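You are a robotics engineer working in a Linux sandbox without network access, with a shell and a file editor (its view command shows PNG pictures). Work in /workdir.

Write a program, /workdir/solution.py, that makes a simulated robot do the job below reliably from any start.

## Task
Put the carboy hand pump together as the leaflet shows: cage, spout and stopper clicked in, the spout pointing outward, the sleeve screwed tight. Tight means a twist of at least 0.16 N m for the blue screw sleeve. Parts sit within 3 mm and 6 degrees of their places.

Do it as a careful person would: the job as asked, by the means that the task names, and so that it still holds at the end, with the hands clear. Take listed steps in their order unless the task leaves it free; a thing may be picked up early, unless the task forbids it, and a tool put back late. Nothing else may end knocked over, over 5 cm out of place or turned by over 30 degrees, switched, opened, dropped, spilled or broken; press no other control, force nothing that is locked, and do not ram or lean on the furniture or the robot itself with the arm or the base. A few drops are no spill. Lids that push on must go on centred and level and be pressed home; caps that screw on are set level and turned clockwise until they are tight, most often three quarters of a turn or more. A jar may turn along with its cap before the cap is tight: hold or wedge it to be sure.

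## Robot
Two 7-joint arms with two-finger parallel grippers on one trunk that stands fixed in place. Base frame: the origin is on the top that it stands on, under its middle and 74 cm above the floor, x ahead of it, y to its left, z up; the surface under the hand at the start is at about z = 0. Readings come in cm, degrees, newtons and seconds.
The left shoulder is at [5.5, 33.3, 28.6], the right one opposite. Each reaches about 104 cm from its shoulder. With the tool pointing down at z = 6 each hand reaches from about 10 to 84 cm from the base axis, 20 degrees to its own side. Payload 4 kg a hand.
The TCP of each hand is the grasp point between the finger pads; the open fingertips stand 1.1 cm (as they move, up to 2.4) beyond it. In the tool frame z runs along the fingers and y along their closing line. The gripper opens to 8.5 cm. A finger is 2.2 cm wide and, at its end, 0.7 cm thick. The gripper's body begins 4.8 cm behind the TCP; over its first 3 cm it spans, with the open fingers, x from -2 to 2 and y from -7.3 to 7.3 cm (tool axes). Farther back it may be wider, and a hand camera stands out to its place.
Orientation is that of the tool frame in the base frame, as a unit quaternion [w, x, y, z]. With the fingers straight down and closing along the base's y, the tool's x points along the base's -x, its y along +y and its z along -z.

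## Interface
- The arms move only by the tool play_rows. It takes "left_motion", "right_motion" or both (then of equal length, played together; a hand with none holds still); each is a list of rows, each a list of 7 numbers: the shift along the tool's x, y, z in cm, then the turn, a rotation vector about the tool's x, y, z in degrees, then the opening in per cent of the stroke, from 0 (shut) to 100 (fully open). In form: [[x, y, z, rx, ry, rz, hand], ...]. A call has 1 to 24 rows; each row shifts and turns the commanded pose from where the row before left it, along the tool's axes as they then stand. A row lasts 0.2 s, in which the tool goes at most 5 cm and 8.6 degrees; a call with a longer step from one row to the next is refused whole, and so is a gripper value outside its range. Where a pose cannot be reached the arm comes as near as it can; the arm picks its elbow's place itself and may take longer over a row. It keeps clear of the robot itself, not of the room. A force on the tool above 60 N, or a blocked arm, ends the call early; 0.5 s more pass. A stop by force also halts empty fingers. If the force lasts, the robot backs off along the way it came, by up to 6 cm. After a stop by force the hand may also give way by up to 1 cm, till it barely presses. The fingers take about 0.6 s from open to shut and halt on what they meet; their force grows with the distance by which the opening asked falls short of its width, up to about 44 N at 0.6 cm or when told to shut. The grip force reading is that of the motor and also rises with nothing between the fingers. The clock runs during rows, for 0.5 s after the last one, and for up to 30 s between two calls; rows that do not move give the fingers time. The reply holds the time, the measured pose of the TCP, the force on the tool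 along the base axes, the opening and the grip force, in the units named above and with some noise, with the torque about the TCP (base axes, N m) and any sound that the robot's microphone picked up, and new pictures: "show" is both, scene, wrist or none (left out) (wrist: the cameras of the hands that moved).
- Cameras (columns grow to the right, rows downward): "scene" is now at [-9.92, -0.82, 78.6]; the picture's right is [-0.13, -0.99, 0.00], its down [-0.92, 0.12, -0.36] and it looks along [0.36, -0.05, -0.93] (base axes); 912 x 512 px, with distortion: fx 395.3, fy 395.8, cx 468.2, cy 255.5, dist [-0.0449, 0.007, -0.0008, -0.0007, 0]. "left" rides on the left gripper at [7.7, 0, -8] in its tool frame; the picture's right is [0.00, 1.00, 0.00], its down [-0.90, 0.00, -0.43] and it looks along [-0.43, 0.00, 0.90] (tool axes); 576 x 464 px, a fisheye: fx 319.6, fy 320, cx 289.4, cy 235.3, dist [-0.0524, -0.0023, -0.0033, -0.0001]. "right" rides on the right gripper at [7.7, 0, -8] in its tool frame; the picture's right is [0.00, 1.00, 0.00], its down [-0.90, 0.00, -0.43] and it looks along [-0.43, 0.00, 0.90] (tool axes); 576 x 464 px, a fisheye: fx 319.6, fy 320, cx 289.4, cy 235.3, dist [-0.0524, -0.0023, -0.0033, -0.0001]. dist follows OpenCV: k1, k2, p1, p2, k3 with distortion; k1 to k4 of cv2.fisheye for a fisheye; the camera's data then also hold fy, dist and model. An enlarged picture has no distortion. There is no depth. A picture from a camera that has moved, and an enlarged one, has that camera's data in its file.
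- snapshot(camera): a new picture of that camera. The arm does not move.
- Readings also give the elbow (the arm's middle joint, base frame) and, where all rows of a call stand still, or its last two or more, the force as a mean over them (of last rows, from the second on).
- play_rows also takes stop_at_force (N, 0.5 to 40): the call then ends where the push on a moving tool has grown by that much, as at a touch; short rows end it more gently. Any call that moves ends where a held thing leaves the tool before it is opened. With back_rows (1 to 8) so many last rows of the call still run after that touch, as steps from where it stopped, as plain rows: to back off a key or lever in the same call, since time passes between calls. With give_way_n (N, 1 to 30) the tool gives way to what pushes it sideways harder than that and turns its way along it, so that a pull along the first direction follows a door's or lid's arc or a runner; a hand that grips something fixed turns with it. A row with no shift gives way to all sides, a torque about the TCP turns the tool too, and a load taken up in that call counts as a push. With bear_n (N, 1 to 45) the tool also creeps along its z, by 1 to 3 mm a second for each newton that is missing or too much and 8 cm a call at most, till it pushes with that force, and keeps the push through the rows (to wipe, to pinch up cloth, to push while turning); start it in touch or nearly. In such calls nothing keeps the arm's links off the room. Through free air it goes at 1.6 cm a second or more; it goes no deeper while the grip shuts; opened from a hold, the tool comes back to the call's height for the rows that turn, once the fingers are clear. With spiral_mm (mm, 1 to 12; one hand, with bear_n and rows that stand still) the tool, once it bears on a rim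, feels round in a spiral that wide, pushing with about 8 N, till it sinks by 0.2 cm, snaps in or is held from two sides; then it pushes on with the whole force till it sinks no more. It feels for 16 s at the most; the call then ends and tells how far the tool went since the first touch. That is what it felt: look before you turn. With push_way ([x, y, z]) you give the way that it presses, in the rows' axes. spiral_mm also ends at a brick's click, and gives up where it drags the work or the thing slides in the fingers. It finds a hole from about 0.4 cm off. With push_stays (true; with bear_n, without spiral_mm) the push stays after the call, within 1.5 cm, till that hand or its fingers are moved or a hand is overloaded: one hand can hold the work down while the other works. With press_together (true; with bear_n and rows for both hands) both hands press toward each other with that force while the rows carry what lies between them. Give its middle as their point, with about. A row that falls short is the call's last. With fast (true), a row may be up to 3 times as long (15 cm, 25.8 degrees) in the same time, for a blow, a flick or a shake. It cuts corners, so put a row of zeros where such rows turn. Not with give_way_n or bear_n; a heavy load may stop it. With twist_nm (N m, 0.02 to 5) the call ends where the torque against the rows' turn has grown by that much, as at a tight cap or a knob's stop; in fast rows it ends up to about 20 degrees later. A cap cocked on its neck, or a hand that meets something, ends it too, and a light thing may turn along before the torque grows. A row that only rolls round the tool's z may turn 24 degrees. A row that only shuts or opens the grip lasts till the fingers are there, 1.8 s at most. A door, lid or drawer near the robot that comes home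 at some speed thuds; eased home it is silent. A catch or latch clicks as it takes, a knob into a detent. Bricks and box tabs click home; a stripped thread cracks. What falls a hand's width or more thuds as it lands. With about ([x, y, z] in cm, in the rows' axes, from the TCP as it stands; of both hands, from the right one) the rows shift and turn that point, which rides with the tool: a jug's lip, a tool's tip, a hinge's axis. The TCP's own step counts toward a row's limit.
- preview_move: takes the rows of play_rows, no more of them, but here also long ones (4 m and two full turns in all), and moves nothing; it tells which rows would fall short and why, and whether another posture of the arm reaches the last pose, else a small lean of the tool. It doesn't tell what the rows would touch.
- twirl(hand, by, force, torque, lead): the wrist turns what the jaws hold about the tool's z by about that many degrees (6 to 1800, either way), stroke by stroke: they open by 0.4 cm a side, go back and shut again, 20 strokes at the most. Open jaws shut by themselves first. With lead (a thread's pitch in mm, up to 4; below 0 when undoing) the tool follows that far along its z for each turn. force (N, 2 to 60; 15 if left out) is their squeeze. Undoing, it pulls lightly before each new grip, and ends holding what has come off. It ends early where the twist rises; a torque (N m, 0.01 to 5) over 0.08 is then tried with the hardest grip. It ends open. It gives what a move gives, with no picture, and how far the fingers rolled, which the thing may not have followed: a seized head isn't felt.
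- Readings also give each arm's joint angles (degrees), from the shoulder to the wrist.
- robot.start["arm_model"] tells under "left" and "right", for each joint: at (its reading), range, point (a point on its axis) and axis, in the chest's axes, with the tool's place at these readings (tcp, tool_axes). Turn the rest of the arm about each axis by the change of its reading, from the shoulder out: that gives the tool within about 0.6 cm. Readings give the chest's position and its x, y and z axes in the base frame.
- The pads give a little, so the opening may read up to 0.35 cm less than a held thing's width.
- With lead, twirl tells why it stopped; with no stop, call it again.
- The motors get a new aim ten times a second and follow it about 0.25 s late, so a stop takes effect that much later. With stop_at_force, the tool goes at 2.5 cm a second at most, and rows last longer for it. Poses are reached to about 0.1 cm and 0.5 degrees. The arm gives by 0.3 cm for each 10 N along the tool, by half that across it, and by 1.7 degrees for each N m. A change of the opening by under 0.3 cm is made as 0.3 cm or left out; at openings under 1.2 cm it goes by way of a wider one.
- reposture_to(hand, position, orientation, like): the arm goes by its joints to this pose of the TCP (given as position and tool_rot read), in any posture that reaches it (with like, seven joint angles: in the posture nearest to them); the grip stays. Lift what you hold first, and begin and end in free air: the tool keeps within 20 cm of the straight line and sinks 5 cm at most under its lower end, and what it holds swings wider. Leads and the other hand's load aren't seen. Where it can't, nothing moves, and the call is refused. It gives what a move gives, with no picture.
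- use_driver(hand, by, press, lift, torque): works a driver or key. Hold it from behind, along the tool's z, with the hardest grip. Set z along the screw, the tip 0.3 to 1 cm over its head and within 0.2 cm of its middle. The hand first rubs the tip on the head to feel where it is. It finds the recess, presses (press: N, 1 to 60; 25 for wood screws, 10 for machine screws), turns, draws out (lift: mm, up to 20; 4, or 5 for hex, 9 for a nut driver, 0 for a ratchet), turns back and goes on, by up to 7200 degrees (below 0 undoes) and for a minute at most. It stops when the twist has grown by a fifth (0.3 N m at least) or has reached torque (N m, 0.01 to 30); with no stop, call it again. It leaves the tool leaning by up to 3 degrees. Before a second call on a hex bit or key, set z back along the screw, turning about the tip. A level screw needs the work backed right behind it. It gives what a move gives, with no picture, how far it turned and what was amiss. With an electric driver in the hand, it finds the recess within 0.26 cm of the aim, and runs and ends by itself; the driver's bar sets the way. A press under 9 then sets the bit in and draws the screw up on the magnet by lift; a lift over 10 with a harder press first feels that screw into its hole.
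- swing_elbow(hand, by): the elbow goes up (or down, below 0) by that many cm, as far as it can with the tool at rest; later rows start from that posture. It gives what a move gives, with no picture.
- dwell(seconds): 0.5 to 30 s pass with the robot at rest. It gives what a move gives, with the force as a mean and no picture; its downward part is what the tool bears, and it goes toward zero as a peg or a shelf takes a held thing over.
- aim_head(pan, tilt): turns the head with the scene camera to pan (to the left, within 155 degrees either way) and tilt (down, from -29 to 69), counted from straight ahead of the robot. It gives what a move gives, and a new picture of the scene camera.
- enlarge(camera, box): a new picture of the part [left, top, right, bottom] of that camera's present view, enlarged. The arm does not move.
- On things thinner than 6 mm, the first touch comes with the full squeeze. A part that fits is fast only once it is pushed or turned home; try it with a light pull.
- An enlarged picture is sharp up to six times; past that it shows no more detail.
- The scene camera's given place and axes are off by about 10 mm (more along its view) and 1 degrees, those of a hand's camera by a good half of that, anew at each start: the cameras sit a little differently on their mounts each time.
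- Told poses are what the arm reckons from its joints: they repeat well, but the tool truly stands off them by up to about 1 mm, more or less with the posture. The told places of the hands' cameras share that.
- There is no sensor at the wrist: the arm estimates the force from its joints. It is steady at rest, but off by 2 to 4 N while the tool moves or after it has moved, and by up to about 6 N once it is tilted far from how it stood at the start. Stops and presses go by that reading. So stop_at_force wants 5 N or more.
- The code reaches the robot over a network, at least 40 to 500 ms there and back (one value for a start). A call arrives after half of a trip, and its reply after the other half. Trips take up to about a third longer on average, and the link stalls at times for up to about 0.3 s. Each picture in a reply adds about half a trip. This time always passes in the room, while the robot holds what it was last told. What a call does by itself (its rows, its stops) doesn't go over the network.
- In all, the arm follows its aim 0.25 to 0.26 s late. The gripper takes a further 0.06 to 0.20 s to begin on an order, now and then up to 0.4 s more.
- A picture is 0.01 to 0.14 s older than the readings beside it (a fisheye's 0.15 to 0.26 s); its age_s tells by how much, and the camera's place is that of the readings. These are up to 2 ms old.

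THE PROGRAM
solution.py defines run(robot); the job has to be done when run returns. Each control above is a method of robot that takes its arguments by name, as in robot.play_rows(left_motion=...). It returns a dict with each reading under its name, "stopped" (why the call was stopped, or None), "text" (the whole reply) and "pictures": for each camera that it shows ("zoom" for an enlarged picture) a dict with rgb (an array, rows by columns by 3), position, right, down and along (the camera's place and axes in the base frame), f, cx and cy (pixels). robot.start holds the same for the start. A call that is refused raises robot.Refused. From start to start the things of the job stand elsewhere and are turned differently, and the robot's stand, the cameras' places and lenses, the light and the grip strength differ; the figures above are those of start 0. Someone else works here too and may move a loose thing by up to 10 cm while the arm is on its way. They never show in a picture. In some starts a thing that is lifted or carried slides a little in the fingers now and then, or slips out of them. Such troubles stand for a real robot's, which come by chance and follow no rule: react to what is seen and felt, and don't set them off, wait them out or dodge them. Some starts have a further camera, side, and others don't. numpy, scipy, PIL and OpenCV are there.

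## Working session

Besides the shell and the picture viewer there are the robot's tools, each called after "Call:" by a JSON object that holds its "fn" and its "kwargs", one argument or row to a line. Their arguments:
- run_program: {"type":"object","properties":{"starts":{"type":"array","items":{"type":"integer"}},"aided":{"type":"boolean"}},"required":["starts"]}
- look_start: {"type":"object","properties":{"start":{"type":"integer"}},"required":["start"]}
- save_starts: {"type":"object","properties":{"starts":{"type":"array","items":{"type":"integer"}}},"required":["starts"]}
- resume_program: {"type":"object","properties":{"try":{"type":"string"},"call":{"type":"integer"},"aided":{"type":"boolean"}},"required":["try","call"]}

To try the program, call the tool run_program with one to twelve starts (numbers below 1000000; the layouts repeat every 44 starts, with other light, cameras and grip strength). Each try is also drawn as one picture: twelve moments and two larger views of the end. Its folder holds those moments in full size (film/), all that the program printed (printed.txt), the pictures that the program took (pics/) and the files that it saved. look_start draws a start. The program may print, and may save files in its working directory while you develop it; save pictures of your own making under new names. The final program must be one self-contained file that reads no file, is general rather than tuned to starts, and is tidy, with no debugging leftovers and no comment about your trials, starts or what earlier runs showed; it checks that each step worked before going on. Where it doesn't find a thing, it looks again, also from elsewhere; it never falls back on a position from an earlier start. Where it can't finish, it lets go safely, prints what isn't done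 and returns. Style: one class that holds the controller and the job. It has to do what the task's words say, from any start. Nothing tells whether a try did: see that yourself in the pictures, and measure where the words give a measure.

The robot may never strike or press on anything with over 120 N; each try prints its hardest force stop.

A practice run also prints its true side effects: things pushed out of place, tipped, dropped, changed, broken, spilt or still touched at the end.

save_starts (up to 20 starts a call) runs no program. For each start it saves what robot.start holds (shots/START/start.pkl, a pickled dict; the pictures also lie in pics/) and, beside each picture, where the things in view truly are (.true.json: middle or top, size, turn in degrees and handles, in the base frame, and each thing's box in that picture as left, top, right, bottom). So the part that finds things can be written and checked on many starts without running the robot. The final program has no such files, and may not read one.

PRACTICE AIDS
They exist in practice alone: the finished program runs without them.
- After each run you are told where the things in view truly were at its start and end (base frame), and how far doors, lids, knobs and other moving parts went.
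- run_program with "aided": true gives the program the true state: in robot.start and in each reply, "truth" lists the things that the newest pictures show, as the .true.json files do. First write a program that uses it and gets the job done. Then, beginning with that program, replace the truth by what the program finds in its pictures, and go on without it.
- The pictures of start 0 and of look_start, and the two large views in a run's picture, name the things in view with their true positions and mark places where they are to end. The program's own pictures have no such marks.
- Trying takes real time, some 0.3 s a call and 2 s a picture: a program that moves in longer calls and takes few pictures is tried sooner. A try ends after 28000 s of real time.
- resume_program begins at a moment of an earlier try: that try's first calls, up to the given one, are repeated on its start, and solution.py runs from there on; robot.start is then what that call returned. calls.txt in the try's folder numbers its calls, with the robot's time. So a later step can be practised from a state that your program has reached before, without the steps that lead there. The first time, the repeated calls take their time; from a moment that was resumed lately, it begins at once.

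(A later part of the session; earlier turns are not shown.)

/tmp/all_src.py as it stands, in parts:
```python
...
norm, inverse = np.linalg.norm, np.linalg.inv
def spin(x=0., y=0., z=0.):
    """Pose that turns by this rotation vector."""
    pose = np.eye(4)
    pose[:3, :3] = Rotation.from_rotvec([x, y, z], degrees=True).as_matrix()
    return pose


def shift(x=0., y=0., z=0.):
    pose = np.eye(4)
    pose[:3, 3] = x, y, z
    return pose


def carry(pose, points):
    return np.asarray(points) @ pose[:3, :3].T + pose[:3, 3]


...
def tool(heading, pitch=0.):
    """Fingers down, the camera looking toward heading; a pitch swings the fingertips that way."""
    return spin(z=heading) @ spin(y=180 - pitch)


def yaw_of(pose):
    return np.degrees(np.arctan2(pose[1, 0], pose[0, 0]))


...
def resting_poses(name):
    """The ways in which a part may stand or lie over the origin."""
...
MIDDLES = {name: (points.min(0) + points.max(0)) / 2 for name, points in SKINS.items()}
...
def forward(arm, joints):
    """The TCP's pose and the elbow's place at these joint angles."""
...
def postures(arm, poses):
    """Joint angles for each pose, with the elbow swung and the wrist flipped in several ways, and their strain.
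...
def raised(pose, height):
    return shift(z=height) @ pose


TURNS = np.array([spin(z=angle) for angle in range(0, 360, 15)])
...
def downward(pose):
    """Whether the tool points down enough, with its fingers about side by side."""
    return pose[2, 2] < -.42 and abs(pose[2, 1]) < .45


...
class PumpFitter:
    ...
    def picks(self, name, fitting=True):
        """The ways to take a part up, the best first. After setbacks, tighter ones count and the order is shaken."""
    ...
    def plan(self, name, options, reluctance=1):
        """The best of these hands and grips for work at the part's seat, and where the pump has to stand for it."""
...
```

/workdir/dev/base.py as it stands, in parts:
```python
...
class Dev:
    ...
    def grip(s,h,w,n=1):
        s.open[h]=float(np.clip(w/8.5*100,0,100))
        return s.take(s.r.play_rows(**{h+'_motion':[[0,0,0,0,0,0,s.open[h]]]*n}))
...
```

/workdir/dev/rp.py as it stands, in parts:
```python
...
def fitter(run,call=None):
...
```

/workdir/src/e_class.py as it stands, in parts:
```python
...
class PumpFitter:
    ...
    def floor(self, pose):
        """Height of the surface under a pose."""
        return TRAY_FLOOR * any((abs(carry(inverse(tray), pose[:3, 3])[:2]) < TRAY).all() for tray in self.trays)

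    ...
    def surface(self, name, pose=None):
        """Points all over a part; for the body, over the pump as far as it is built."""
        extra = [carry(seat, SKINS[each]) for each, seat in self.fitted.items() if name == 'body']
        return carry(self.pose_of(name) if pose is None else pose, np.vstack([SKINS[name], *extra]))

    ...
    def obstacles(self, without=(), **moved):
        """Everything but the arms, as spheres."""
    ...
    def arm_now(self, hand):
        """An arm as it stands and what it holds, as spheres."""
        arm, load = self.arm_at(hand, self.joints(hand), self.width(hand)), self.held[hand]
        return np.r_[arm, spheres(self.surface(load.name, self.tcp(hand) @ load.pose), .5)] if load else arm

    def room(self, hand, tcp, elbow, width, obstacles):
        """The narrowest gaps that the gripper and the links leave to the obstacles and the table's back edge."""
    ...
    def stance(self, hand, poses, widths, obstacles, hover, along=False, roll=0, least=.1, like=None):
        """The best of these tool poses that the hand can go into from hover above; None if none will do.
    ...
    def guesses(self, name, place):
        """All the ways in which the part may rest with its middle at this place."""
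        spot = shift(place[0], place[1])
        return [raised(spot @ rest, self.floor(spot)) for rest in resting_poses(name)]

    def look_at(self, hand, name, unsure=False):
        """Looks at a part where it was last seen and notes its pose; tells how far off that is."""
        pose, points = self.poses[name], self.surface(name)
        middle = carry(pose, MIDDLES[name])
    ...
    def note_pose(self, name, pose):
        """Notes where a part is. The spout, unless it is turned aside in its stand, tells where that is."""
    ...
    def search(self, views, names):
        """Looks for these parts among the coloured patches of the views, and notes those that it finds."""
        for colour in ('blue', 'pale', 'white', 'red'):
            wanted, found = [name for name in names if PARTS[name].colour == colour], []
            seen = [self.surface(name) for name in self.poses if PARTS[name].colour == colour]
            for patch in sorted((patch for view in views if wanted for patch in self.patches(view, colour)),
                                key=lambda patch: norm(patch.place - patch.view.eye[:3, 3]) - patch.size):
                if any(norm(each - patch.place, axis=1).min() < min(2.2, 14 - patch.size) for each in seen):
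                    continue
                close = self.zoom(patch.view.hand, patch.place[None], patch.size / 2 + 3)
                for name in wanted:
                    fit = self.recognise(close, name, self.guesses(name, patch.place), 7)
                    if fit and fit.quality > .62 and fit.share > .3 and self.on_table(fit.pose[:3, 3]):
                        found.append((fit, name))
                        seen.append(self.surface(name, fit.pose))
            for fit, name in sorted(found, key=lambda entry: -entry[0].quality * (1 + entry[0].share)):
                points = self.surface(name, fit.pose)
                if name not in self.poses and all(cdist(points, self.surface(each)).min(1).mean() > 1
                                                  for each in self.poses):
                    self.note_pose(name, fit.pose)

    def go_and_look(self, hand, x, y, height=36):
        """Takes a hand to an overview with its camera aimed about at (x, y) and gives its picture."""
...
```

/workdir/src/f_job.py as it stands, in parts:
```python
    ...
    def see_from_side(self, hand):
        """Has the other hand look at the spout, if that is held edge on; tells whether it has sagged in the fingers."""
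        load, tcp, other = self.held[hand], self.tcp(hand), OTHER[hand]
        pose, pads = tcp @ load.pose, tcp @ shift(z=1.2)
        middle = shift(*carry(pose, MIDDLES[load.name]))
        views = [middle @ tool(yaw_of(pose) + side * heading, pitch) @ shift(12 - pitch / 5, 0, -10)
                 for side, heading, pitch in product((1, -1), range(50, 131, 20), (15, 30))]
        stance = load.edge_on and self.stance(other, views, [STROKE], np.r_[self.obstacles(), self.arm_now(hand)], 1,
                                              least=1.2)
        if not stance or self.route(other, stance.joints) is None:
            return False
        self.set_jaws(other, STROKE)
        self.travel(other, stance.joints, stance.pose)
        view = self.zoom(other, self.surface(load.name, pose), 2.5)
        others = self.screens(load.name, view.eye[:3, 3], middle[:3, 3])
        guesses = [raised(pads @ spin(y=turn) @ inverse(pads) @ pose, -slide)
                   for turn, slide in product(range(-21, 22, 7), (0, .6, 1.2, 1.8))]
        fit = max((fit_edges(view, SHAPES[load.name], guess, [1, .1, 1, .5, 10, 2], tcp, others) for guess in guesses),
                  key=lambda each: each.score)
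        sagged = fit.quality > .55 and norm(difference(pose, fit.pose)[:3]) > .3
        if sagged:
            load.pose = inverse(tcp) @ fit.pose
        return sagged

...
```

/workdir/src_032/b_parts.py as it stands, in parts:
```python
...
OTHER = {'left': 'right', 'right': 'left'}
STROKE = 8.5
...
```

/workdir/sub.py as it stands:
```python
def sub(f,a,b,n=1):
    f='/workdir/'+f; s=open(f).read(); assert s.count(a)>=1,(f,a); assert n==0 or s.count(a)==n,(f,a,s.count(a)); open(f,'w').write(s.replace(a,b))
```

View /tmp/m.png

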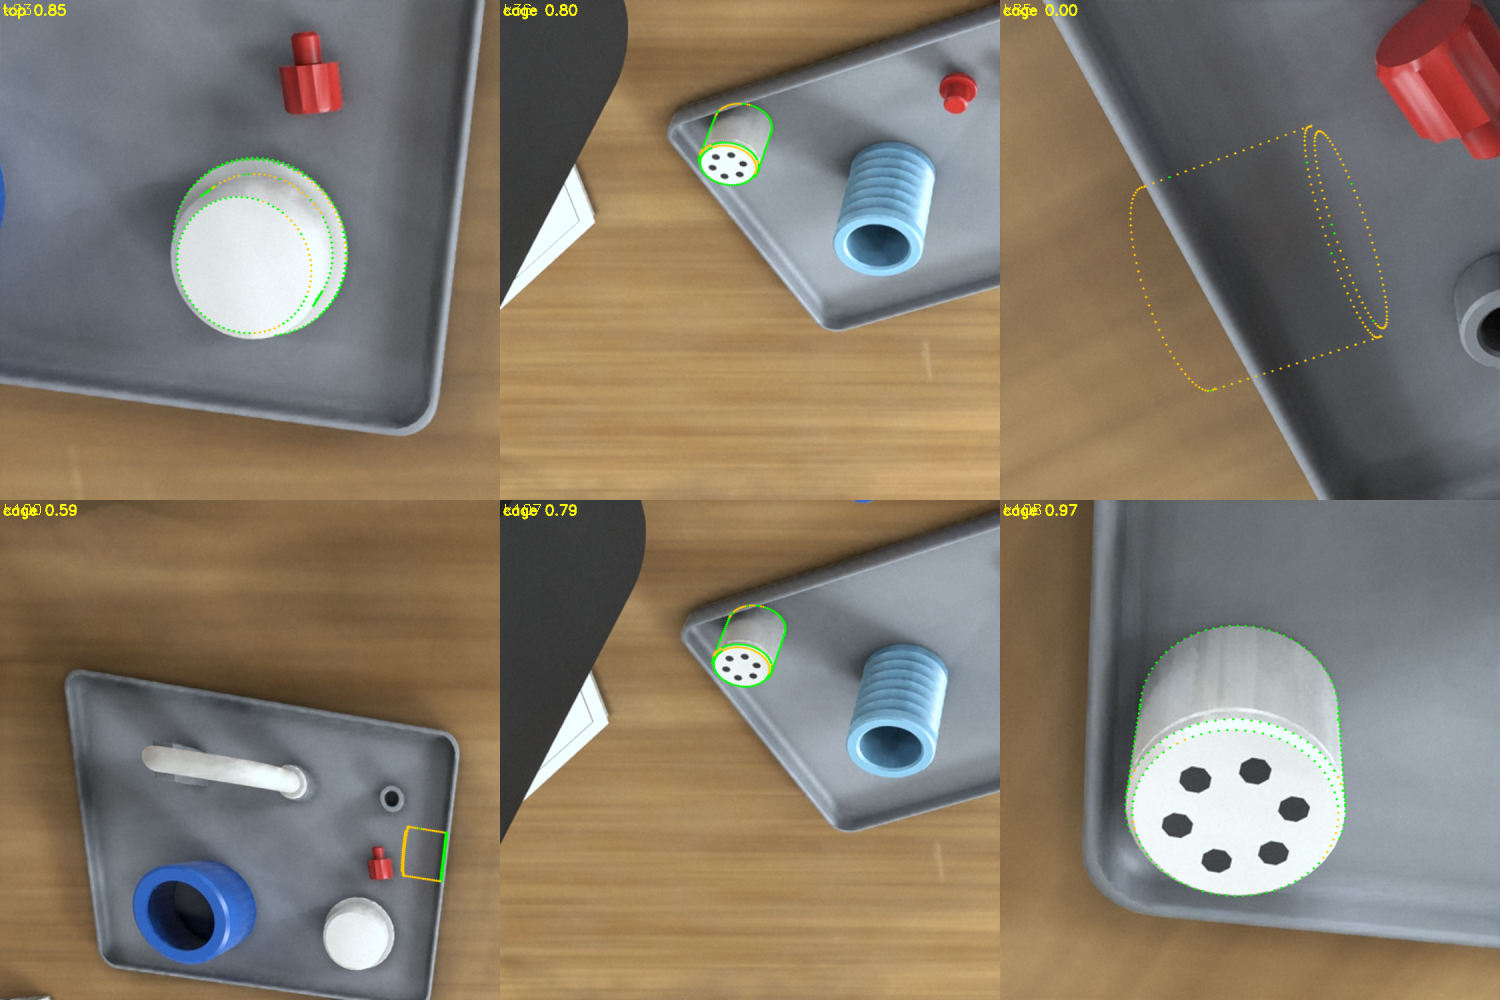

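```bash
cd /workdir; cat src/a_head.py src/b_parts.py; cat dev/rp.py | head -80
```

```text
"""Puts the carboy hand pump together with two arms and their hand cameras.

Lengths are in cm, angles in degrees, forces in N. Poses are 4 x 4 matrices in the base frame.
A part's frame lies on its axis at its lower end; the body's x points to the spout's socket.
"""
from functools import cache
from itertools import product
from types import SimpleNamespace as Record

import cv2
import numpy as np
from scipy.optimize import least_squares
from scipy.spatial.distance import cdist
from scipy.spatial.transform import Rotation

norm, inverse = np.linalg.norm, np.linalg.inv


def spin(x=0., y=0., z=0.):
    """Pose that turns by this rotation vector."""
    pose = np.eye(4)
    pose[:3, :3] = Rotation.from_rotvec([x, y, z], degrees=True).as_matrix()
    return pose


def shift(x=0., y=0., z=0.):
    pose = np.eye(4)
    pose[:3, 3] = x, y, z
    return pose


def carry(pose, points):
    return np.asarray(points) @ pose[:3, :3].T + pose[:3, 3]


def nudge(pose, step):
    """The pose shifted by step[:3] and turned about its own origin by step[3:], in the outer axes."""
    place = pose[:3, 3]
    return shift(*(place + step[:3])) @ spin(*step[3:]) @ shift(*-place) @ pose


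def turned_about(pose, point, x=0., y=0., z=0.):
    """The pose turned about one of its own points by this rotation vector, in the outer axes."""
    pivot = carry(pose, point)
    return shift(*pivot) @ spin(x, y, z) @ shift(*-pivot) @ pose


def difference(pose, other):
    """The step that nudges pose onto other."""
    turn = Rotation.from_matrix(other[:3, :3] @ pose[:3, :3].T).as_rotvec(degrees=True)
    return np.r_[other[:3, 3] - pose[:3, 3], turn]


def tool(heading, pitch=0.):
    """Fingers down, the camera looking toward heading; a pitch swings the fingertips that way."""
    return spin(z=heading) @ spin(y=180 - pitch)


def yaw_of(pose):
    return np.degrees(np.arctan2(pose[1, 0], pose[0, 0]))


def lean_of(pose):
    return np.degrees(np.arccos(np.clip(pose[2, 2], -1, 1)))


def standing(pose):
    """The pose set upright on the table."""
    return shift(*pose[:2, 3]) @ spin(z=yaw_of(pose))


def wrap(angle):
    return (angle + 180) % 360 - 180


def ramp(value, low, high):
    return np.clip((value - low) / (high - low), 0, 1)


def lathe(outline, bores=(), rims=None, pose=np.eye(4), bend=False):
    """A solid of revolution: outline is (radius, z) upward, bores are (radius, from z, to z), rims show as edges."""
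    return Record(outline=np.array(outline, float), bores=bores, rims=outline if rims is None else rims, pose=pose,
                  bend=bend)


def tube(radius, line):
    """A bent tube along a line of (x, z) points."""
    return [lathe([(radius, 0), (radius, np.hypot(x1 - x0, z1 - z0))], rims=(), bend=(x1, z1) != line[-1],
                  pose=shift(x0, 0, z0) @ spin(y=np.degrees(np.arctan2(x1 - x0, z1 - z0))))
            for (x0, z0), (x1, z1) in zip(line, line[1:])]


def placed(pose, solids):
    return [Record(**{**vars(solid), 'pose': pose @ solid.pose}) for solid in solids]


SPOUT_SOCKET, VENT_SOCKET = 5.44, -4.87
SHAPES = {
    'body': [lathe([(3.42, 0), (3.42, 2.75), (2.68, 3.3), (2.68, 5.25), (3.02, 5.65), (3.02, 6.0), (2.62, 6.0),
                    (2.62, 7.3)], [(2.33, 6.0, 7.3)],
                   [(3.42, 0), (3.42, 2.75), (3.02, 5.65), (3.02, 6.0), (2.61, 7.3), (2.33, 7.22)]),
             lathe([(1.07, 6.0), (1.07, 6.8)], [(.4, 6.0, 6.8)], [(1.07, 6.8), (.4, 6.7)]),
             lathe([(1.05, 3.45), (1.05, 6.2)], [(.62, 4.4, 6.2)], [(1.05, 3.45), (1.04, 6.2), (.62, 6.1)],
                   shift(SPOUT_SOCKET)),
             lathe([(.8, 3.75), (.8, 5.6)], [(.4, 4.7, 5.6)], [(.8, 3.75), (.79, 5.6), (.4, 5.5)], shift(VENT_SOCKET)),
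             *tube(.5, [(2.6, 4.7), (4.5, 4.7)]), *tube(.48, [(-2.6, 4.1), (-4.2, 4.1)])],
    'valve': [lathe([(.37, 0), (.37, .7), (.94, .7), (.94, 1.03), (.6, 1.03), (.6, 1.9), (.5, 2.0)])],
    'cage': [lathe([(1.5, 0), (1.5, 2.6)], [(1.08, 0, 2.3)], [(1.5, 0), (1.5, 2.5), (1.4, 2.6), (1.08, 0)])],
    'bellows': [lathe([(2.2, 0), (2.26, .06), (2.26, 4.36), (2.2, 4.6)], [(1.49, 0, 4.6), (1.72, 4.33, 4.6)],
                      [(2.26, .06), (2.2, 4.6), (1.72, 4.6), (1.49, 4.3)])],
    'top': [lathe([(1.35, 0), (1.49, .2), (1.49, .8), (2.36, .8), (2.46, .9), (2.46, 1.18), (2.06, 1.18), (2.06, 3.25),
                   (1.8, 3.7)], rims=[(1.35, 0), (2.46, .92), (2.44, 1.18), (2.06, 1.18), (1.79, 3.7)])],
    'sleeve': [lathe([(3.0, 0), (3.0, 5.08), (2.8, 5.3)], [(2.7, 0, 4.9), (2.11, 4.9, 5.3)],
                     [(3.0, 0), (3.0, 5.08), (2.8, 5.3), (2.7, 0), (2.11, 5.3)])],
    'spout': [lathe([(.5, 0), (.6, .1), (.6, 1.8), (.9, 1.8), (.9, 2.4), (.6, 2.4)],
                    rims=[(.5, 0), (.6, 1.8), (.9, 1.8), (.9, 2.4), (.6, 2.4)]),
              *tube(.6, [(0, 2.4), (0, 5.9), (.2, 6.7), (.75, 7.28), (1.55, 7.5), (5.25, 7.17), (5.95, 6.85),
                         (6.38, 6.25), (6.68, 4.6)])],
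    'stopper': [lathe([(.37, 0), (.37, .8), (.8, .8), (.8, 1.92), (.73, 2.0)], rims=[(.37, 0), (.8, .8), (.73, 1.98)])],
}
SPOUT_ARCH = shift(3.4, 0, 7.33) @ spin(y=95)
STOPPER_RING = shift(-6.06, 0, .1)
SPOUT_STAND = [lathe([(1, -.1), (1, 1.75)]), lathe([(.77, -.2), (.77, .8)], pose=STOPPER_RING),
               *(lathe([(.68, -.1), (.68, 4.5)], pose=shift(6.65, y)) for y in (-.45, .45))]


def part(colour, tilts, width=0., heights=(), seat=(0, 0), entry=0., slack=.3, clicks=False):
    """How a part looks and rests, where it is gripped, its seat (x, z) on the body and how far it goes in."""
    return Record(colour=colour, rests=[spin(*tilt) if np.ndim(tilt) else spin(y=tilt) for tilt in tilts],
                  width=width, heights=heights, seat=shift(seat[0], 0, seat[1]), entry=entry, slack=slack, clicks=clicks)


PARTS = {
    'body': part('blue', [0]),
    'valve': part('red', [0, 180, 51, 109], 1.2, (1.15, 1.4), (0, 6.1), .7),
    'cage': part('white', [0, 180, 90], 3.0, (1.55, 1.8), (0, 6.0), 2.1, .4, True),
    'bellows': part('pale', [0, 90], 4.5, (3.0, 2.6), (0, 6.0), 2.6),
    'top': part('white', [0, 180, 100, 40], 4.1, (1.7, 2.2), (0, 9.82), .8),
    'sleeve': part('blue', [0, 180, 90], 6.0, (2.6, 3.2), (0, 6.97), 6.6),
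    'spout': part('white', [0, (93, 0), (-93, 0)], 1.2, (4.4, 3.6, 2.8), (SPOUT_SOCKET, 4.4), 1.8, 1., True),
    'stopper': part('red', [0, 180, 90], 1.6, (1.05, 1.3), (VENT_SOCKET, 4.8), .8, .45, True),
}
WAISTS = {'valve': {1.2: (1.5, 1.8), 1.88: (.87,)}, 'cage': {3.0: (1.3, .6, 2)}, 'bellows': {4.5: (2.3, 1.2, 3.4)},
          'top': {4.1: (2, 2.7), 4.92: (1,), 2.98: (.3,)}, 'sleeve': {6.0: (2.5, 1.2, 3.8)},
          'stopper': {1.6: (1.5, 1.15)}}
ORDER = list(PARTS)[1:]
OTHER = {'left': 'right', 'right': 'left'}
STROKE = 8.5
CAMERA = 7.7, 0, -8
TRAY_FLOOR = .4
TRAY = 12, 9
LEAFLET_SLOPE = .51
RIB_ALLOWANCE = .14
SLEEVE_HOME = 6.0
THREAD_PITCH = .3
TIGHTENING_STROKE = 32
TIGHT_PUSH = 4.5
PRESS_POINTS = {'cage': (0, 0, 2.6), 'spout': (1.2, 0, 8.1), 'stopper': (0, 0, 2)}


import pickle,sys,numpy as np,cv2,glob,json,os
sys.path.insert(0,'/workdir')
from mont import mont
np.set_printoptions(precision=2,suppress=True,linewidth=200)
open('/tmp/all_src.py','w').write(_src:=''.join(open(f).read() for f in sorted(glob.glob('/workdir/src/*.py'))))
exec(compile(_src,'/tmp/all_src.py','exec'))
def files(run):
    F=sorted(glob.glob(f'/workdir/runs/{run}/pics/*.png'),key=lambda f:int(os.path.basename(f).split('_')[0]))
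    first=os.path.basename(F[0]).split('_')[0]
    resumed='RESUME=None' not in open(f'/workdir/runs/{run}/solution.py').read() and first!='000' and not os.path.exists(f'/workdir/runs/{run}/nofirst')
    return [f for f in F if not os.path.basename(f).startswith(first if resumed or run=='019_start2' else '000')]
def entries(run):
    F=files(run)
    for e in pickle.load(open(f'/workdir/runs/{run}/log.pkl','rb')):
        e['file']=F[e['view']['k']] if 'k' in e['view'] else None; e['run']=run
        yield e
def view_of(e):
    e['view'].setdefault('grippers',[(e['view']['tcp'],e['view']['width'])])
    return Record(**e['view'],rgb=np.float32(cv2.imread(e['file'])[...,::-1]*e['gain']))
def overlay(view,fit,scale=1,text=''):
    im=np.uint8(np.clip(view.rgb[...,::-1],0,255)).copy(); im=cv2.resize(im,None,fx=scale,fy=scale,interpolation=cv2.INTER_CUBIC)
    if hasattr(fit,'points'):
        for p,h in zip(project(view,carry(fit.pose,fit.points)),fit.hit):
            cv2.circle(im,tuple(np.int32(((p+.5)*scale-.5)*16)),20,(0,255,0) if h>.5 else (0,200,255),-1,cv2.LINE_AA,4)
    cv2.putText(im,text,(4,22),0,.7,(0,255,255),2)
    return im
def solids_of(e):
    return SHAPES[e['name']]+([s for n,T in e['fitted'].items() for s in placed(T,SHAPES[n])] if e['name']=='body' else [])
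def others_of(e):
    return [s for l in e['held'].values() if l and l[0]!=e['name'] for s in placed(l[1],SHAPES[l[0]])]
def stub(e):
    s=PumpFitter.__new__(PumpFitter); s.fitted=e['fitted']; s.stand=e.get('stand'); s.trays=[]; s.calibrated={'left','right'}
    s.poses={}; s.screens=lambda name,eye,place:others_of(e)+(s.fixtures() if name in('spout','stopper') else []); return s
_H={'valve':2,'cage':2.6,'bellows':4.6,'top':3.7,'sleeve':5.3,'stopper':2}
def error(name,pose,T):
    if name in _H:
        c=[0,0,_H[name]/2]; return np.r_[carry(pose,c)-carry(T,c),abs(lean_of(pose)-lean_of(T))]
    return difference(T,pose)[[0,1,2,5]]
def snap_from(png,gain=None):
    j=json.load(open(png[:-3]+'json')); rgb=cv2.imread(png)[...,::-1]
    told=shift(*j['position']); told[:3,:3]=Rotation.from_matrix(np.transpose([j[k] for k in('right','down','along')])).as_matrix()
    M=shift(7.7,0,-8); M[:3,:3]=Rotation.from_matrix(np.transpose([[0,1,0],[-.9,0,-.43],[-.43,0,.9]])).as_matrix()
    v=Record(rgb=np.float32(rgb*white_balance(rgb)),tcp=told@inverse(M),width=8.5,told=told,eye=told,focal=np.array([j['f'],j.get('fy',j['f'])]),centre=np.array([j['cx'],j['cy']]),dist=j.get('dist'))
    v.grippers=[(v.tcp,8.5)]
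    lit = cv2.erode(np.uint8(cv2.blur(v.rgb.max(2), (5, 5)) > 14), np.ones((7, 7), np.uint8))
    v.valid=np.float32(lit*~finger_mask(v)); v.maps=colour_maps(v); return v
def fitter(run,call=None):
    F=sorted(glob.glob(f'/workdir/runs/{run}/state_*.pkl'),key=lambda f:int(f.split('_')[-1][:-4]))
    st=pickle.load(open(f'/workdir/runs/{run}/state_{call}.pkl' if call else F[-1],'rb'))
    R=Record(start=pickle.load(open('/workdir/shots/0/start.pkl','rb')))
    s=PumpFitter(R); st.pop('rest',0); vars(s).update(st); s.setbacks=0
    if isinstance(s.clicked,dict): s.clicked={k for k,v in s.clicked.items() if v}
    for h in OTHER: s.state[h+'_joint angles']=s.rest(h)
    return s
```

```bash
cd /workdir; W=200 ./lg 034_start30 360 420; ls runs/034_start30/*.pkl
```

```text
[364] glide left STOP off [0.02 -0.01 0.02] F [0.1 -0.9 -0.2] w 5.91
[367] see#94 l body 1 [21. -2.7 0.02] yaw -157 lean 0 q 0.80 share 0.89 sc 67.9 err [0.02 -0.07 0.02 -0.57]
[367] see#94 l body 24 [21. -2.7 0.02] yaw -157 lean 0 q 0.80 share 0.75 sc 68.0 err [0.02 -0.07 0.02 -0.56]
[367] MOVED [0.07 -0.08 0. 0.11 0.01 0.26]
[367] PLAN spout 40 ('right', 'cost 1.5 pitch 15', ([0.14, 0. , 6.85]), None, 7) 0.1s
[367] PICK spout right open 2.5 pitch 15 lean 15
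[374] see#95 r spout 1 [23.36 -28.15 0.52] yaw 0 lean 0 q 0.90 share 0.71 sc 17.3 err [0.01 -0.05 0.02 0.]
[378] FAKE 1.8 0.13
[386] see#96 r body 1 [21.01 -2.69 0.07] yaw -157 lean 0 q 0.92 share 0.85 sc 48.6 err [0.03 -0.06 0.07 -0.51]
[386] SIDE none
[391] see#97 l body 1 [21.02 -2.65 0.08] yaw -157 lean 0 q 0.82 share 0.69 sc 44.8 err [0.04 -0.02 0.08 -0.6]
[396] see#98 r body 1 [21.1 -2.99 0.11] yaw -152 lean 0 q 0.89 share 0.67 sc 74.3 err [0.03 0.02 0.11 -0.18]
[399] glide right STOP off [0.08 0.01 0.28] F [0. -1.3 -0.1] w 1.19
[400] play_rows {'bear_n': 9, 'spiral_mm': 2} ['heard: snap', 'stopped in row 2 (right hand): it sank and bears again, or is held from two sides; the commanded pose is now t']
[400] bear right 9 {'spiral_mm': 2} moved [-0.04 -0.03 -1.5] F [1.3 -1.3 0.5] other [-0.8 -0.9 1.7]
[406] see#99 r body 1 [21.12 -3.01 0.13] yaw -152 lean 0 q 0.84 share 0.86 sc 55.5 err [0.06 -0.01 0.13 -0.38]
[407] SEAT#100 spout [0.01 0.02 -0.1 0.04 -0.99 -0.47] q 0.89 share 0.85 ('true', ([8.56, -0.02, 8.5]), 0, 'yaw', -1.0, 'bodytilt', 0)
[407] STEP stopper
[416] see#101 l stopper 1 [16.03 -24.61 1.26] yaw 146 lean 90 q 0.92 share 0.91 sc 5.0 err [-0.02 -0.03 0.06] tilt 90/90
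[416] see#101 l stopper 26 [16.03 -24.61 1.26] yaw -32 lean 90 q 0.92 share 0.88 sc 5.0 err [-0.02 -0.03 0.06] tilt 90/90
[416] unseen#101 stopper
[416] PLAN stopper 4 ('right', 'cost 12.1 pitch 60', ([-2.23, 0. , 2.24]), ([0., 0., -75.]), 0) 19.5s
runs/034_start30/log.pkl
runs/034_start30/state_107.pkl
runs/034_start30/state_153.pkl
runs/034_start30/state_180.pkl
runs/034_start30/state_205.pkl
runs/034_start30/state_351.pkl
runs/034_start30/state_407.pkl
runs/034_start30/state_80.pkl
```

```bash
cd /workdir; cat > e1.py <<'EOF'
from sub import sub
sub('src/e_class.py','''        spot = shift(place[0], place[1])
        return [raised(spot @ rest, self.floor(spot)) for rest in resting_poses(name)]
''','''        spot = shift(place[0], place[1])
        poses = [raised(spot @ rest, self.floor(spot)) for rest in resting_poses(name)]
        if name == 'spout' and self.stand is not None and norm((self.stand - spot)[:2, 3]) < 6:
            poses += list(self.stand @ TURNS[2:-1] @ SPOUT_DROOP)
        return poses
''')
sub('src/b_parts.py','''STOPPER_RING =''','''SPOUT_DROOP = shift(z=.15) @ spin(y=6)
STOPPER_RING =''')
sub('src/e_class.py','''                        found.append((fit, name))
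                        seen.append(self.surface(name, fit.pose))
            for fit, name in sorted(found, key=lambda entry: -entry[0].quality * (1 + entry[0].share)):
                points = self.surface(name, fit.pose)
                if name not in self.poses and all(cdist(points, self.surface(each)).min(1).mean() > 1
                                                  for each in self.poses):
                    self.note_pose(name, fit.pose)
''','''                        seen.append(self.surface(name, fit.pose))
                        merit = fit.quality * (1 + fit.share) - norm(seen[-1] - patch.place, axis=1).min() / 20
                        found.append(Record(name=name, pose=fit.pose, points=seen[-1], merit=merit))
            for find in sorted(found, key=lambda each: -each.merit):
                if find.name not in self.poses and all(cdist(find.points, self.surface(each)).min(1).mean() > 1
                                                       for each in self.poses):
                    self.note_pose(find.name, find.pose)
''')
EOF
python3 e1.py; grep -n "^TURNS\|^def downward\|^def resting_poses" -A6 src/*.py | head -50; cat > dev/t34.py <<'EOF'
from rp import *
s=fitter('034_start30',351)
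s.poses['body']=shift(21,-2.7)@spin(z=-157)
p=s.plan('spout',s.picks('spout')); print(p.hand,p.body is None,p.stance.hover[:3,3])
hand=p.hand; other=OTHER[hand]
s.held[hand]=Record(name='spout',pose=inverse(p.option.grip.pose),width=1.2,edge_on=True); del s.poses['spout']
s.state[hand+'_joint angles']=p.stance.above; T=p.stance.hover
s.state[hand+'_position']=T[:3,3]; x,y,z,w=Rotation.from_matrix(T[:3,:3]).as_quat(); s.state[hand+'_tool_rot']=[w,x,y,z]; s.state[hand+'_gripper_width']=1.2
pose=T@s.held[hand].pose; middle=shift(*carry(pose,MIDDLES['spout'])); print(middle[:3,3])
obs=np.r_[s.obstacles(), s.arm_now(hand)]
for side in (1,-1):
  for heading in range(30,151,20):
    row=[]
    for pitch in (0,15,30,45,60):
        v=middle @ tool(yaw_of(pose) + side * heading, pitch) @ shift(12 - pitch / 5, 0, -10)
        j,st=postures(s.arms[other],[v])
        if not downward(v): row.append('up'); continue
        if not np.isfinite(st.min()): row.append('noIK'); continue
        row.append(str(np.round(s.room(other,v,forward(s.arms[other],j[0,st.argmin()])[1],STROKE,obs),1)))
    print(side,heading,row)
EOF
cd dev; python3 t34.py
```

```text
src/c_geom.py:294:def resting_poses(name):
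src/c_geom.py-295-    """The ways in which a part may stand or lie over the origin."""
src/c_geom.py-296-    poses = []
src/c_geom.py-297-    for rest in PARTS[name].rests:
src/c_geom.py-298-        same_all_round = name not in ('body', 'spout') and abs(rest[2, 2]) > .99
src/c_geom.py-299-        poses += [spin(z=yaw) @ grounded(name, rest) for yaw in range(0, 1 if same_all_round else 360, 15)]
src/c_geom.py-300-    return poses
--
src/d_arm.py:132:TURNS = np.array([spin(z=angle) for angle in range(0, 360, 15)])
src/d_arm.py-133-
src/d_arm.py-134-
src/d_arm.py-135-def twins(name, pose):
src/d_arm.py-136-    """The poses in which the part looks and fits as in this one."""
src/d_arm.py-137-    return pose @ TURNS[:1 if name == 'spout' else None]
src/d_arm.py-138-
--
src/d_arm.py:140:def downward(pose):
src/d_arm.py-141-    """Whether the tool points down enough, with its fingers about side by side."""
src/d_arm.py-142-    return pose[2, 2] < -.42 and abs(pose[2, 1]) < .45
src/d_arm.py-143-
src/d_arm.py-144-
src/d_arm.py-145-def grip_at(pose, width, drawback=0., roll=0):
src/d_arm.py-146-    """A tool pose in a part's frame, the width between the fingers there, and how far it must be able to roll on."""
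right True [15.87 -4.88 16.05]
[13.06 -6.07 13.25]
1 30 ['[-3.3  2.9]', '[-2.6  3.7]', '[-1.7  5.3]', '[-0.7  5.3]', '[0.8 5.3]']
1 50 ['[-3.3  2.9]', '[-2.2  3.8]', '[-0.1  5.3]', 'noIK', 'noIK']
1 70 ['[-1.9  3. ]', '[-0.5  5.3]', 'noIK', 'noIK', 'noIK']
1 90 ['[-3.1 -0.7]', '[-3.1  1.1]', 'noIK', 'noIK', 'noIK']
1 110 ['noIK', 'noIK', '[-6.2 -1.4]', 'noIK', 'noIK']
1 130 ['noIK', 'noIK', 'noIK', 'noIK', 'noIK']
1 150 ['noIK', 'noIK', 'noIK', 'noIK', 'noIK']
-1 30 ['[-3.3  2.9]', '[-2.6  3.7]', '[-1.7  5.3]', '[-0.7  5.3]', '[0.8 2.6]']
-1 50 ['[-3.3  3. ]', '[-2.1  3.9]', '[-0.1  5.3]', '[1.9 5.3]', 'noIK']
-1 70 ['[-1.8  1.3]', '[-0.4  3.4]', '[1.4 4.2]', 'noIK', 'noIK']
-1 90 ['[-0.3 -2.2]', '[ 1.3 -1.4]', '[ 2.4 -1.6]', 'noIK', 'noIK']
-1 110 ['[-1.9 -6. ]', '[-0.5 -6.5]', '[-2.6 -7.3]', 'noIK', 'noIK']
-1 130 ['[-2.5 -9.9]', 'noIK', 'noIK', 'noIK', 'noIK']
-1 150 ['noIK', 'noIK', 'noIK', 'noIK', 'noIK']
```

```bash
cd /workdir; cat > e1.py <<'EOF'
from sub import sub
sub('src/f_job.py','range(50, 131, 20), (15, 30))]','range(50, 131, 10), (15, 30, 45))]')
EOF
python3 e1.py; cat src/c_geom.py
```

```text
def fingertip(width):
    """How far the fingertips stand beyond the TCP at this opening."""
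    return np.sqrt(5.715 ** 2 - (width / 2 - .6) ** 2) - 3.315


def gripper_boxes(width):
    """The gripper as boxes in the tool frame: low corners and high corners."""
    half, tip = width / 2, fingertip(width)
    finger = [(-1.1, half, tip - .6, 1.1, half + .75, tip), (-1.1, half, tip - 3.75, 1.1, half + 1.4, tip - .6),
              (-1.9, half + .3, tip - 6, 1.9, half + 3.2, tip - 3.5), (-1.9, 0, -9, 1.9, 6.6 + width / 10, -4.8)]
    boxes = finger + [(x0, -y1, z0, x1, -y0, z1) for x0, y0, z0, x1, y1, z1 in finger]
    boxes += [(-5.9, -4.4, -13, 4, 4.4, -8), (2, -2, -14, 10.6, 2, -7.5), (-4, -5, -18, 8.3, 5, -13)]
    boxes = np.array(boxes)
    return boxes[:, :3], boxes[:, 3:]


def circle(radius, z, count):
    """Points round the z axis, and the tangent at each."""
    angle = np.arange(count) * 2 * np.pi / count
    cos, sin = np.cos(angle), np.sin(angle)
    return np.c_[radius * cos, radius * sin, np.full(count, z)], np.c_[-sin, cos, np.zeros(count)]


def skin(solids, spacing=.5):
    """Points all over the outside of the solids."""
    points = []
    for solid in solids:
        for low, high in zip(solid.outline, solid.outline[1:]):
            for radius, z in np.linspace(low, high, int(norm(high - low) / spacing) + 2):
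                points.append(carry(solid.pose, circle(radius, z, 4 * int(radius * 1.6 / spacing + 1))[0]))
    return np.vstack(points)


def contours(solids, eye, spacing):
    """Points and tangents of the solids' rims and of their flanks' outlines as seen from eye."""
    found = []
    for solid in solids:
        x, y, z = carry(inverse(solid.pose), eye)
        lines = [circle(radius, height, int(2 * np.pi * radius / spacing) + 4) for radius, height in solid.rims]
        if solid.bend:
            radius, top = solid.outline[-1]
            bearing, dip = np.degrees(np.arctan2([y, np.hypot(x, y)], [x, z - top]))
            facing = shift(z=top) @ spin(z=bearing) @ spin(y=dip)
            points, tangents = circle(radius, 0, int(2 * np.pi * radius / spacing) + 4)
            lines.append((carry(facing, points), tangents @ facing[:3, :3].T))
        for (r0, z0), (r1, z1) in zip(solid.outline, solid.outline[1:]):
            cosine = (r0 + (z - z0) * (r1 - r0) / max(z1 - z0, 1e-6)) / max(np.hypot(x, y), 1e-6)
            if z1 - z0 < spacing or abs(cosine) >= 1:
                continue
            count = int((z1 - z0) / spacing)
            for angle in np.arctan2(y, x) + np.arccos(cosine) * np.array([-1, 1]):
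                low = np.array([r0 * np.cos(angle), r0 * np.sin(angle), z0])
                span = np.array([r1 * np.cos(angle), r1 * np.sin(angle), z1]) - low
                lines.append((low + (np.arange(count)[:, None] + .5) / count * span,
                              np.tile(span / norm(span), (count, 1))))
        found += [(carry(solid.pose, points), tangents @ solid.pose[:3, :3].T) for points, tangents in lines]
    return [np.vstack(column) for column in zip(*found)]


def behind_solids(points, eye, solids):
    """Which points the solids hide from eye."""
    hidden = np.zeros(len(points), bool)
    steps = np.r_[np.arange(.08, 1, .08), np.arange(1, 14, .2)][:, None, None]
    for solid in solids:
        local = inverse(solid.pose)
        start = carry(local, points)
        way = carry(local, eye) - start
        probe = start + steps * way / norm(way, axis=1, keepdims=True)
        radius, z = np.hypot(probe[..., 0], probe[..., 1]), probe[..., 2]
        radii, heights = solid.outline.T
        inside = (z > heights[0] + .01) & (z < heights[-1] - .01) & (radius < np.interp(z, heights, radii) - .02)
        for size, low, high in solid.bores:
            inside &= (radius > size + .02) | (z < low - .01) | (z > high + .01)
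        hidden |= inside.any(0)
    return hidden


def behind_boxes(points, eye, low, high):
    """Which points the boxes hide from eye."""
    way = (eye - points)[:, None] + 1e-9
    first, second = (low - points[:, None]) / way, (high - points[:, None]) / way
    enter, leave = np.minimum(first, second).max(2), np.maximum(first, second).min(2)
    return ((enter < leave) & (leave > 0) & (enter < 1)).any(1)


def project(view, points, eye=None):
    """Pixels at which the view shows the points."""
    x, y, z = np.moveaxis(carry(inverse(view.eye if eye is None else eye), points), -1, 0)
    if view.dist is None:
        scale = 1 / np.maximum(z, .1)
    else:
        off = np.hypot(x, y) + 1e-9
        angle = np.minimum(np.arctan2(off, z), 1.3)
        scale = angle * np.polyval([*view.dist[::-1], 1], angle ** 2) / off
    return np.stack([x * scale, y * scale], -1) * view.focal + view.centre


def on_level(view, pixel, height):
    """The point at this height that the view shows at the pixel."""
    x, y = (np.asarray(pixel) - view.centre) / view.focal
    z = 1.
    if view.dist is not None:
        bent = angle = np.hypot(x, y) + 1e-9
        for _ in range(6):
            angle = bent / np.polyval([*view.dist[::-1], 1], min(angle, 1.3) ** 2)
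        z = bent / np.tan(angle)
    way = view.eye[:3, :3] @ [x, y, z]
    return view.eye[:3, 3] + way * (height - view.eye[2, 3]) / min(way[2], -1e-3)


def silhouette(view, solids, shrink):
    """Mask of the solids in the view, shrunk by that factor: 1 on them, 0.5 in their bores' mouths."""
    mask = np.zeros((view.rgb.shape[0] // shrink, view.rgb.shape[1] // shrink), np.uint8)

    def fill(points, value):
        pixels = np.clip((project(view, points) + .5) / shrink - .5, -1e3, 1e3)
        cv2.fillConvexPoly(mask, cv2.convexHull(np.int32(pixels * 8)), value, shift=3)

    for solid in solids:
        rims = [circle(radius, z, 20)[0] for radius, z in solid.outline]
        for pair in zip(rims, rims[1:]):
            fill(carry(solid.pose, np.vstack(pair)), 2)
    for solid in solids:
        above = carry(inverse(solid.pose), view.eye[:3, 3])[2]
        for radius, low, high in solid.bores:
            if above > high == solid.outline[-1, 1] or above < low == solid.outline[0, 1]:
                fill(carry(solid.pose, circle(radius, high if above > high else low, 20)[0]), 1)
    return mask.astype(np.float32) / 2


def sample(image, pixels):
    """The image's values at these pixels; zero outside it."""
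    flat = pixels.reshape(-1, 2).astype(np.float32)
    grid = np.pad(flat, ((0, -len(flat) % 1024), (0, 0))).reshape(-1, 1024, 2)
    values = cv2.remap(image, grid, None, cv2.INTER_LINEAR)
    return values.reshape(-1, *image.shape[2:])[:len(flat)].reshape(*pixels.shape[:-1], *image.shape[2:])


def white_balance(rgb):
    """Gains that make the picture's greys neutral."""
    colours = cv2.GaussianBlur(rgb, (0, 0), 1.5)[::3, ::3].reshape(-1, 3).astype(float)
    colours = colours[(colours.min(1) > 45) & (colours.max(1) < 235)]
    tints, grey = np.log(colours / colours[:, 1:2]), np.zeros(3)
    for width in (.15, .12, .1, .08, .06, .05, .04, .04):
        weights = np.exp(-((tints - grey) ** 2).sum(1) / (2 * width ** 2)) + 1e-12
        grey = weights @ tints / weights.sum()
    return np.exp(-grey)


def colour_maps(view, shrink=1):
    """For each colour of the job, how surely each pixel has it. White comes in several degrees of brightness."""
    rgb = cv2.resize(view.rgb, None, fx=1 / shrink, fy=1 / shrink, interpolation=cv2.INTER_AREA)
    level = np.log(rgb + 8)
    red, blue, light = level[..., 0] - level[..., 1], level[..., 2] - level[..., 1], rgb.mean(2)
    neutral = ramp(abs(blue - red), .33, .2) * ramp(abs(red), .2, .13)
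    return {'red': [ramp(red, .4, .6) * ramp(blue, -.4, -.25)],
            'blue': [ramp(blue, .2, .33) * ramp(red, .1, 0)],
            'pale': [ramp(red, -.1, -.17) * ramp(blue, .02, .07) * ramp(blue, .33, .24)],
            'white': [neutral * ramp(light / limit, .95, 1.05) for limit in (85, 105, 124, 145, 168, 194, 222)],
            'neutral': neutral, 'light': light,
            'wood': ramp(blue, -.12, -.22) * ramp(red, .05, .12) * ramp(red, .55, .4)}


def in_sight(view, points):
    """Which points lie inside the picture and are not behind any fingers."""
    pixels = project(view, points)
    inside = ((pixels > 4) & (pixels < np.array(view.rgb.shape[1::-1]) - 5)).all(1)
    for tcp, width in view.grippers:
        (low, high), local = gripper_boxes(width), inverse(tcp)
        inside &= ~behind_boxes(carry(local, points), carry(local, view.eye[:3, 3]), low[:8] - .12, high[:8] + .12)
    return inside


def fit_edges(view, solids, pose, slack, axes=np.eye(4), others=(), reach=.25):
    """Moves the solids from pose till their edges lie on the picture's.

    slack tells how far they may go along and about the given axes; others are solids that may hide them.
    """
    image = cv2.GaussianBlur(np.sqrt(view.rgb + 8), (0, 0), 1.1)
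    eye, start, turn = view.eye[:3, 3], pose, np.kron(np.eye(2), axes[:3, :3])
    stiffness = turn @ np.diag(1 / np.square(slack)) @ turn.T
    pixel = norm(pose[:3, 3] - eye) / view.focal[0]
    spacing = .06 * np.sqrt(sum(np.ptp(solid.outline[:, 1]) + solid.outline[:, 0].max() for solid in solids))
    for window in np.geomspace(reach, max(.035, 1.5 * pixel), 4):
        points, tangents = contours(solids, carry(inverse(pose), eye), spacing)
        seen = in_sight(view, carry(pose, points))
        seen[seen] = ~behind_solids(carry(pose, points[seen]), eye, placed(pose, solids) + list(others))
        points, tangents = points[seen], tangents[seen]
        if len(points) < 15:
            return Record(pose=pose, quality=0., score=0.)
        offsets = np.linspace(-2.5, 2.5, 2 * int(2.5 * window / pixel) + 3) * window / pixel
        middles = (offsets[1:] + offsets[:-1]) / 2
        for _ in range(5):
            world = carry(pose, points)
            pixels = project(view, world)
            along = project(view, carry(pose, points + .01 * tangents)) - pixels
            along /= norm(along, axis=1, keepdims=True) + 1e-9
            across = along[:, ::-1] * [1, -1]
            line = np.clip(pixels[:, None] + offsets[:, None] * across[:, None], 0, np.array(image.shape[1::-1]) - 1)
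            slope = norm(np.diff(sample(image, line), axis=1), axis=2) / (offsets[1] - offsets[0])
            power = np.maximum(slope - np.median(slope, axis=1, keepdims=True), 0) ** 2
            power *= np.exp(-.5 * (middles * pixel / window) ** 2)
            miss = power @ middles / (power.sum(1) + 1e-9)
            strength = power.max(1) / (power.max(1) + .06 ** 2)
            weight = strength / (1 + (miss * pixel / window) ** 2) * (40 / len(points)) / (window / pixel) ** 2
            rates = np.stack([((project(view, carry(nudge(pose, .01 * unit), points)) - pixels) * across).sum(1) / .01
                              for unit in np.eye(6)], 1)
            pose = nudge(pose, np.linalg.solve(rates.T * weight @ rates + stiffness,
                                               rates.T * weight @ miss + stiffness @ difference(pose, start)))
    hit = strength * ramp(abs(miss) * pixel / window, 1.2, .6)
    shape = silhouette(view, placed(pose, solids), 1)
    trust = np.where(sample(shape, pixels[:, None] + across[:, None] * [[-3], [3]]).min(1) < .25, 1, .2)
    return Record(pose=pose, quality=np.average(hit, weights=trust), score=(hit - .5 * trust).sum() * spacing,
                  view=view, points=points, pixels=pixels + miss[:, None] * across, across=across, hit=hit)


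def best_fit(fits):
    return max(filter(None, fits), key=lambda fit: fit.merit, default=None)


def adjust_mount(fits, pose):
    """The camera's offset and the pose on the table that explain these fits of one thing, and whether they do."""
    start = standing(pose)

    def misses(unknown):
        mount, (x, y, yaw), wobble = unknown[:6], unknown[6:9], unknown[9:].reshape(-1, 3)
        found = [mount / .8, wobble.ravel() / .05]
        for fit, offset in zip(fits, wobble[1:] + wobble[0]):
            points = carry(nudge(start, np.r_[offset + [x, y, 0], 0, 0, yaw]), fit.points)
            pixels = project(fit.view, points, fit.view.told @ nudge(np.eye(4), mount))
            found.append(((pixels - fit.pixels) * fit.across).sum(1) * fit.hit / 3)
        return np.concatenate(found)

    result = least_squares(misses, np.zeros(12 + 3 * len(fits)), loss='soft_l1')
    agreed = np.sqrt(np.mean(result.fun ** 2)) < .3 and abs(result.x[9:]).max() < .3
    return result.x[:6], nudge(start, np.r_[result.x[6:8], 0, 0, 0, result.x[8]]), agreed


def box_corners(low, high):
    return np.where(np.array(list(product((0, 1), repeat=3)))[:, None], high, low).transpose(1, 0, 2)


def finger_mask(view, shrink=1):
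    """Where the view shows fingers."""
    mask = np.zeros((view.rgb.shape[0] // shrink, view.rgb.shape[1] // shrink), np.uint8)
    for tcp, width in view.grippers:
        low, high = gripper_boxes(width)
        for corners in box_corners(low[:8] - .15, high[:8] + .15):
            pixels = np.clip(project(view, carry(tcp, corners)) / shrink, -3e3, 3e3)
            cv2.fillConvexPoly(mask, cv2.convexHull(np.int32(pixels)), 1)
    return mask > 0


def match_colour(view, maps, solids, pose, reach):
    """Slides the solids over their level, by reach at most, till they cover a patch of one of the maps best.

    Gives the pose, the area covered in square cm less the misfit, and that as a share of the silhouette.
    """
    shrink = view.rgb.shape[0] // maps[0].shape[0]
    mask = silhouette(view, placed(pose, solids), shrink)
    middle = carry(pose, [0, 0, solids[0].outline[:, 1].mean()])
    cell = shrink * norm(middle - view.eye[:3, 3]) / view.focal[0]
    area = np.sum(mask == 1)
    if area < 10:
        return pose, -np.inf, 0.
    size = 2 * int(.4 / cell + 1) + 1
    near = cv2.dilate(np.uint8(mask > 0), cv2.getStructuringElement(cv2.MORPH_ELLIPSE, (size, size)))
    left, top, wide, high = cv2.boundingRect(near)
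    template = np.float32(2 * (mask == 1) - 1.5 * (near > mask * 2))[top:top + high, left:left + wide]
    pad = int(min(reach / cell + 1, mask.shape[0] * .7))
    scores = np.max([cv2.matchTemplate(np.pad(image, pad)[top:top + high + 2 * pad, left:left + wide + 2 * pad],
                                       template, cv2.TM_CCORR) for image in maps], 0) - area
    best = np.array(np.unravel_index(scores.argmax(), scores.shape))
    moved = on_level(view, project(view, middle) + (best[::-1] - pad) * shrink, middle[2]) - middle
    return shift(*moved) @ pose, scores.max() * cell ** 2, scores.max() / area


def colour_share(view, name, pose, others):
    """How much of what the view should show of a part in this pose has the part's colour."""
    points = carry(pose, SKINS[name])
    points = points[in_sight(view, points)]
    points = points[~behind_solids(points, view.eye[:3, 3], placed(pose, SHAPES[name]) + others)]
    image = colour_maps(view)[PARTS[name].colour][0]
    return sample(np.float32(image), project(view, points)).mean() if len(points) else 0.


def grounded(name, turn):
    """The pose of a part turned like this on a level at z = 0, its middle over the origin."""
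    points = carry(turn, SKINS[name])
    in_stand = .1 if name == 'spout' and turn[2, 2] > .99 else 0
    return shift(*-(points.min(0) + points.max(0))[:2] / 2, in_stand - points[:, 2].min()) @ turn


def resting_poses(name):
    """The ways in which a part may stand or lie over the origin."""
    poses = []
    for rest in PARTS[name].rests:
        same_all_round = name not in ('body', 'spout') and abs(rest[2, 2]) > .99
        poses += [spin(z=yaw) @ grounded(name, rest) for yaw in range(0, 1 if same_all_round else 360, 15)]
    return poses


TABLE = np.stack([*np.meshgrid(np.arange(0, 100, .5), np.arange(-70, 70, .5), indexing='ij'), np.zeros((200, 280))], -1)


def from_above(views, images, height):
    """The images, one for each view, laid onto the level at this height; the nearest views count most."""
    total, weight = 0, 1e-6
    for view, image in zip(views, images):
        pixels, nearness = project(view, TABLE + [0, 0, height]), (45 / norm(TABLE - view.eye[:3, 3], axis=2)) ** 8
        total += sample(image * view.valid, pixels) * nearness
        weight += sample(view.valid, pixels) * nearness
    return np.float32(total / weight)


def match_outline(layers, yaws):
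    """The pose on the table at which all layers' points cover their maps best, and the evidence there."""
    best = -np.inf, None
    for yaw in yaws:
        covers = []
        for evidence, points in layers:
            kernel = np.zeros((121, 121), np.float32)
            np.add.at(kernel, tuple(np.int32(np.round(2 * carry(spin(z=yaw), points)[:, :2]) + 60).T), 1)
            covers.append(cv2.filter2D(evidence, -1, kernel / len(points), borderType=0))
        scores = (np.mean(covers, 0) + np.min(covers, 0)) / 2
        if scores.max() > best[0]:
            best = scores.max(), shift(*TABLE.reshape(-1, 3)[scores.argmax()]) @ spin(z=yaw)
    return best[::-1]


def grid(xs, ys, zs=0):
    return np.stack(np.meshgrid(xs, ys, zs), -1).reshape(-1, 3)


def frame_points(half_x, half_y, z=0, spacing=.5):
    """Points round a rectangle with cut corners."""
    return np.r_[grid([-half_x, half_x], np.arange(-half_y + .8, half_y - .7, spacing), z),
                 grid(np.arange(-half_x + .8, half_x - .7, spacing), [-half_y, half_y], z)]


def spheres(points, radius):
    return np.c_[points, np.full(len(points), radius)]


SKINS = {name: skin(solids) for name, solids in SHAPES.items()}
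MIDDLES = {name: (points.min(0) + points.max(0)) / 2 for name, points in SKINS.items()}
```

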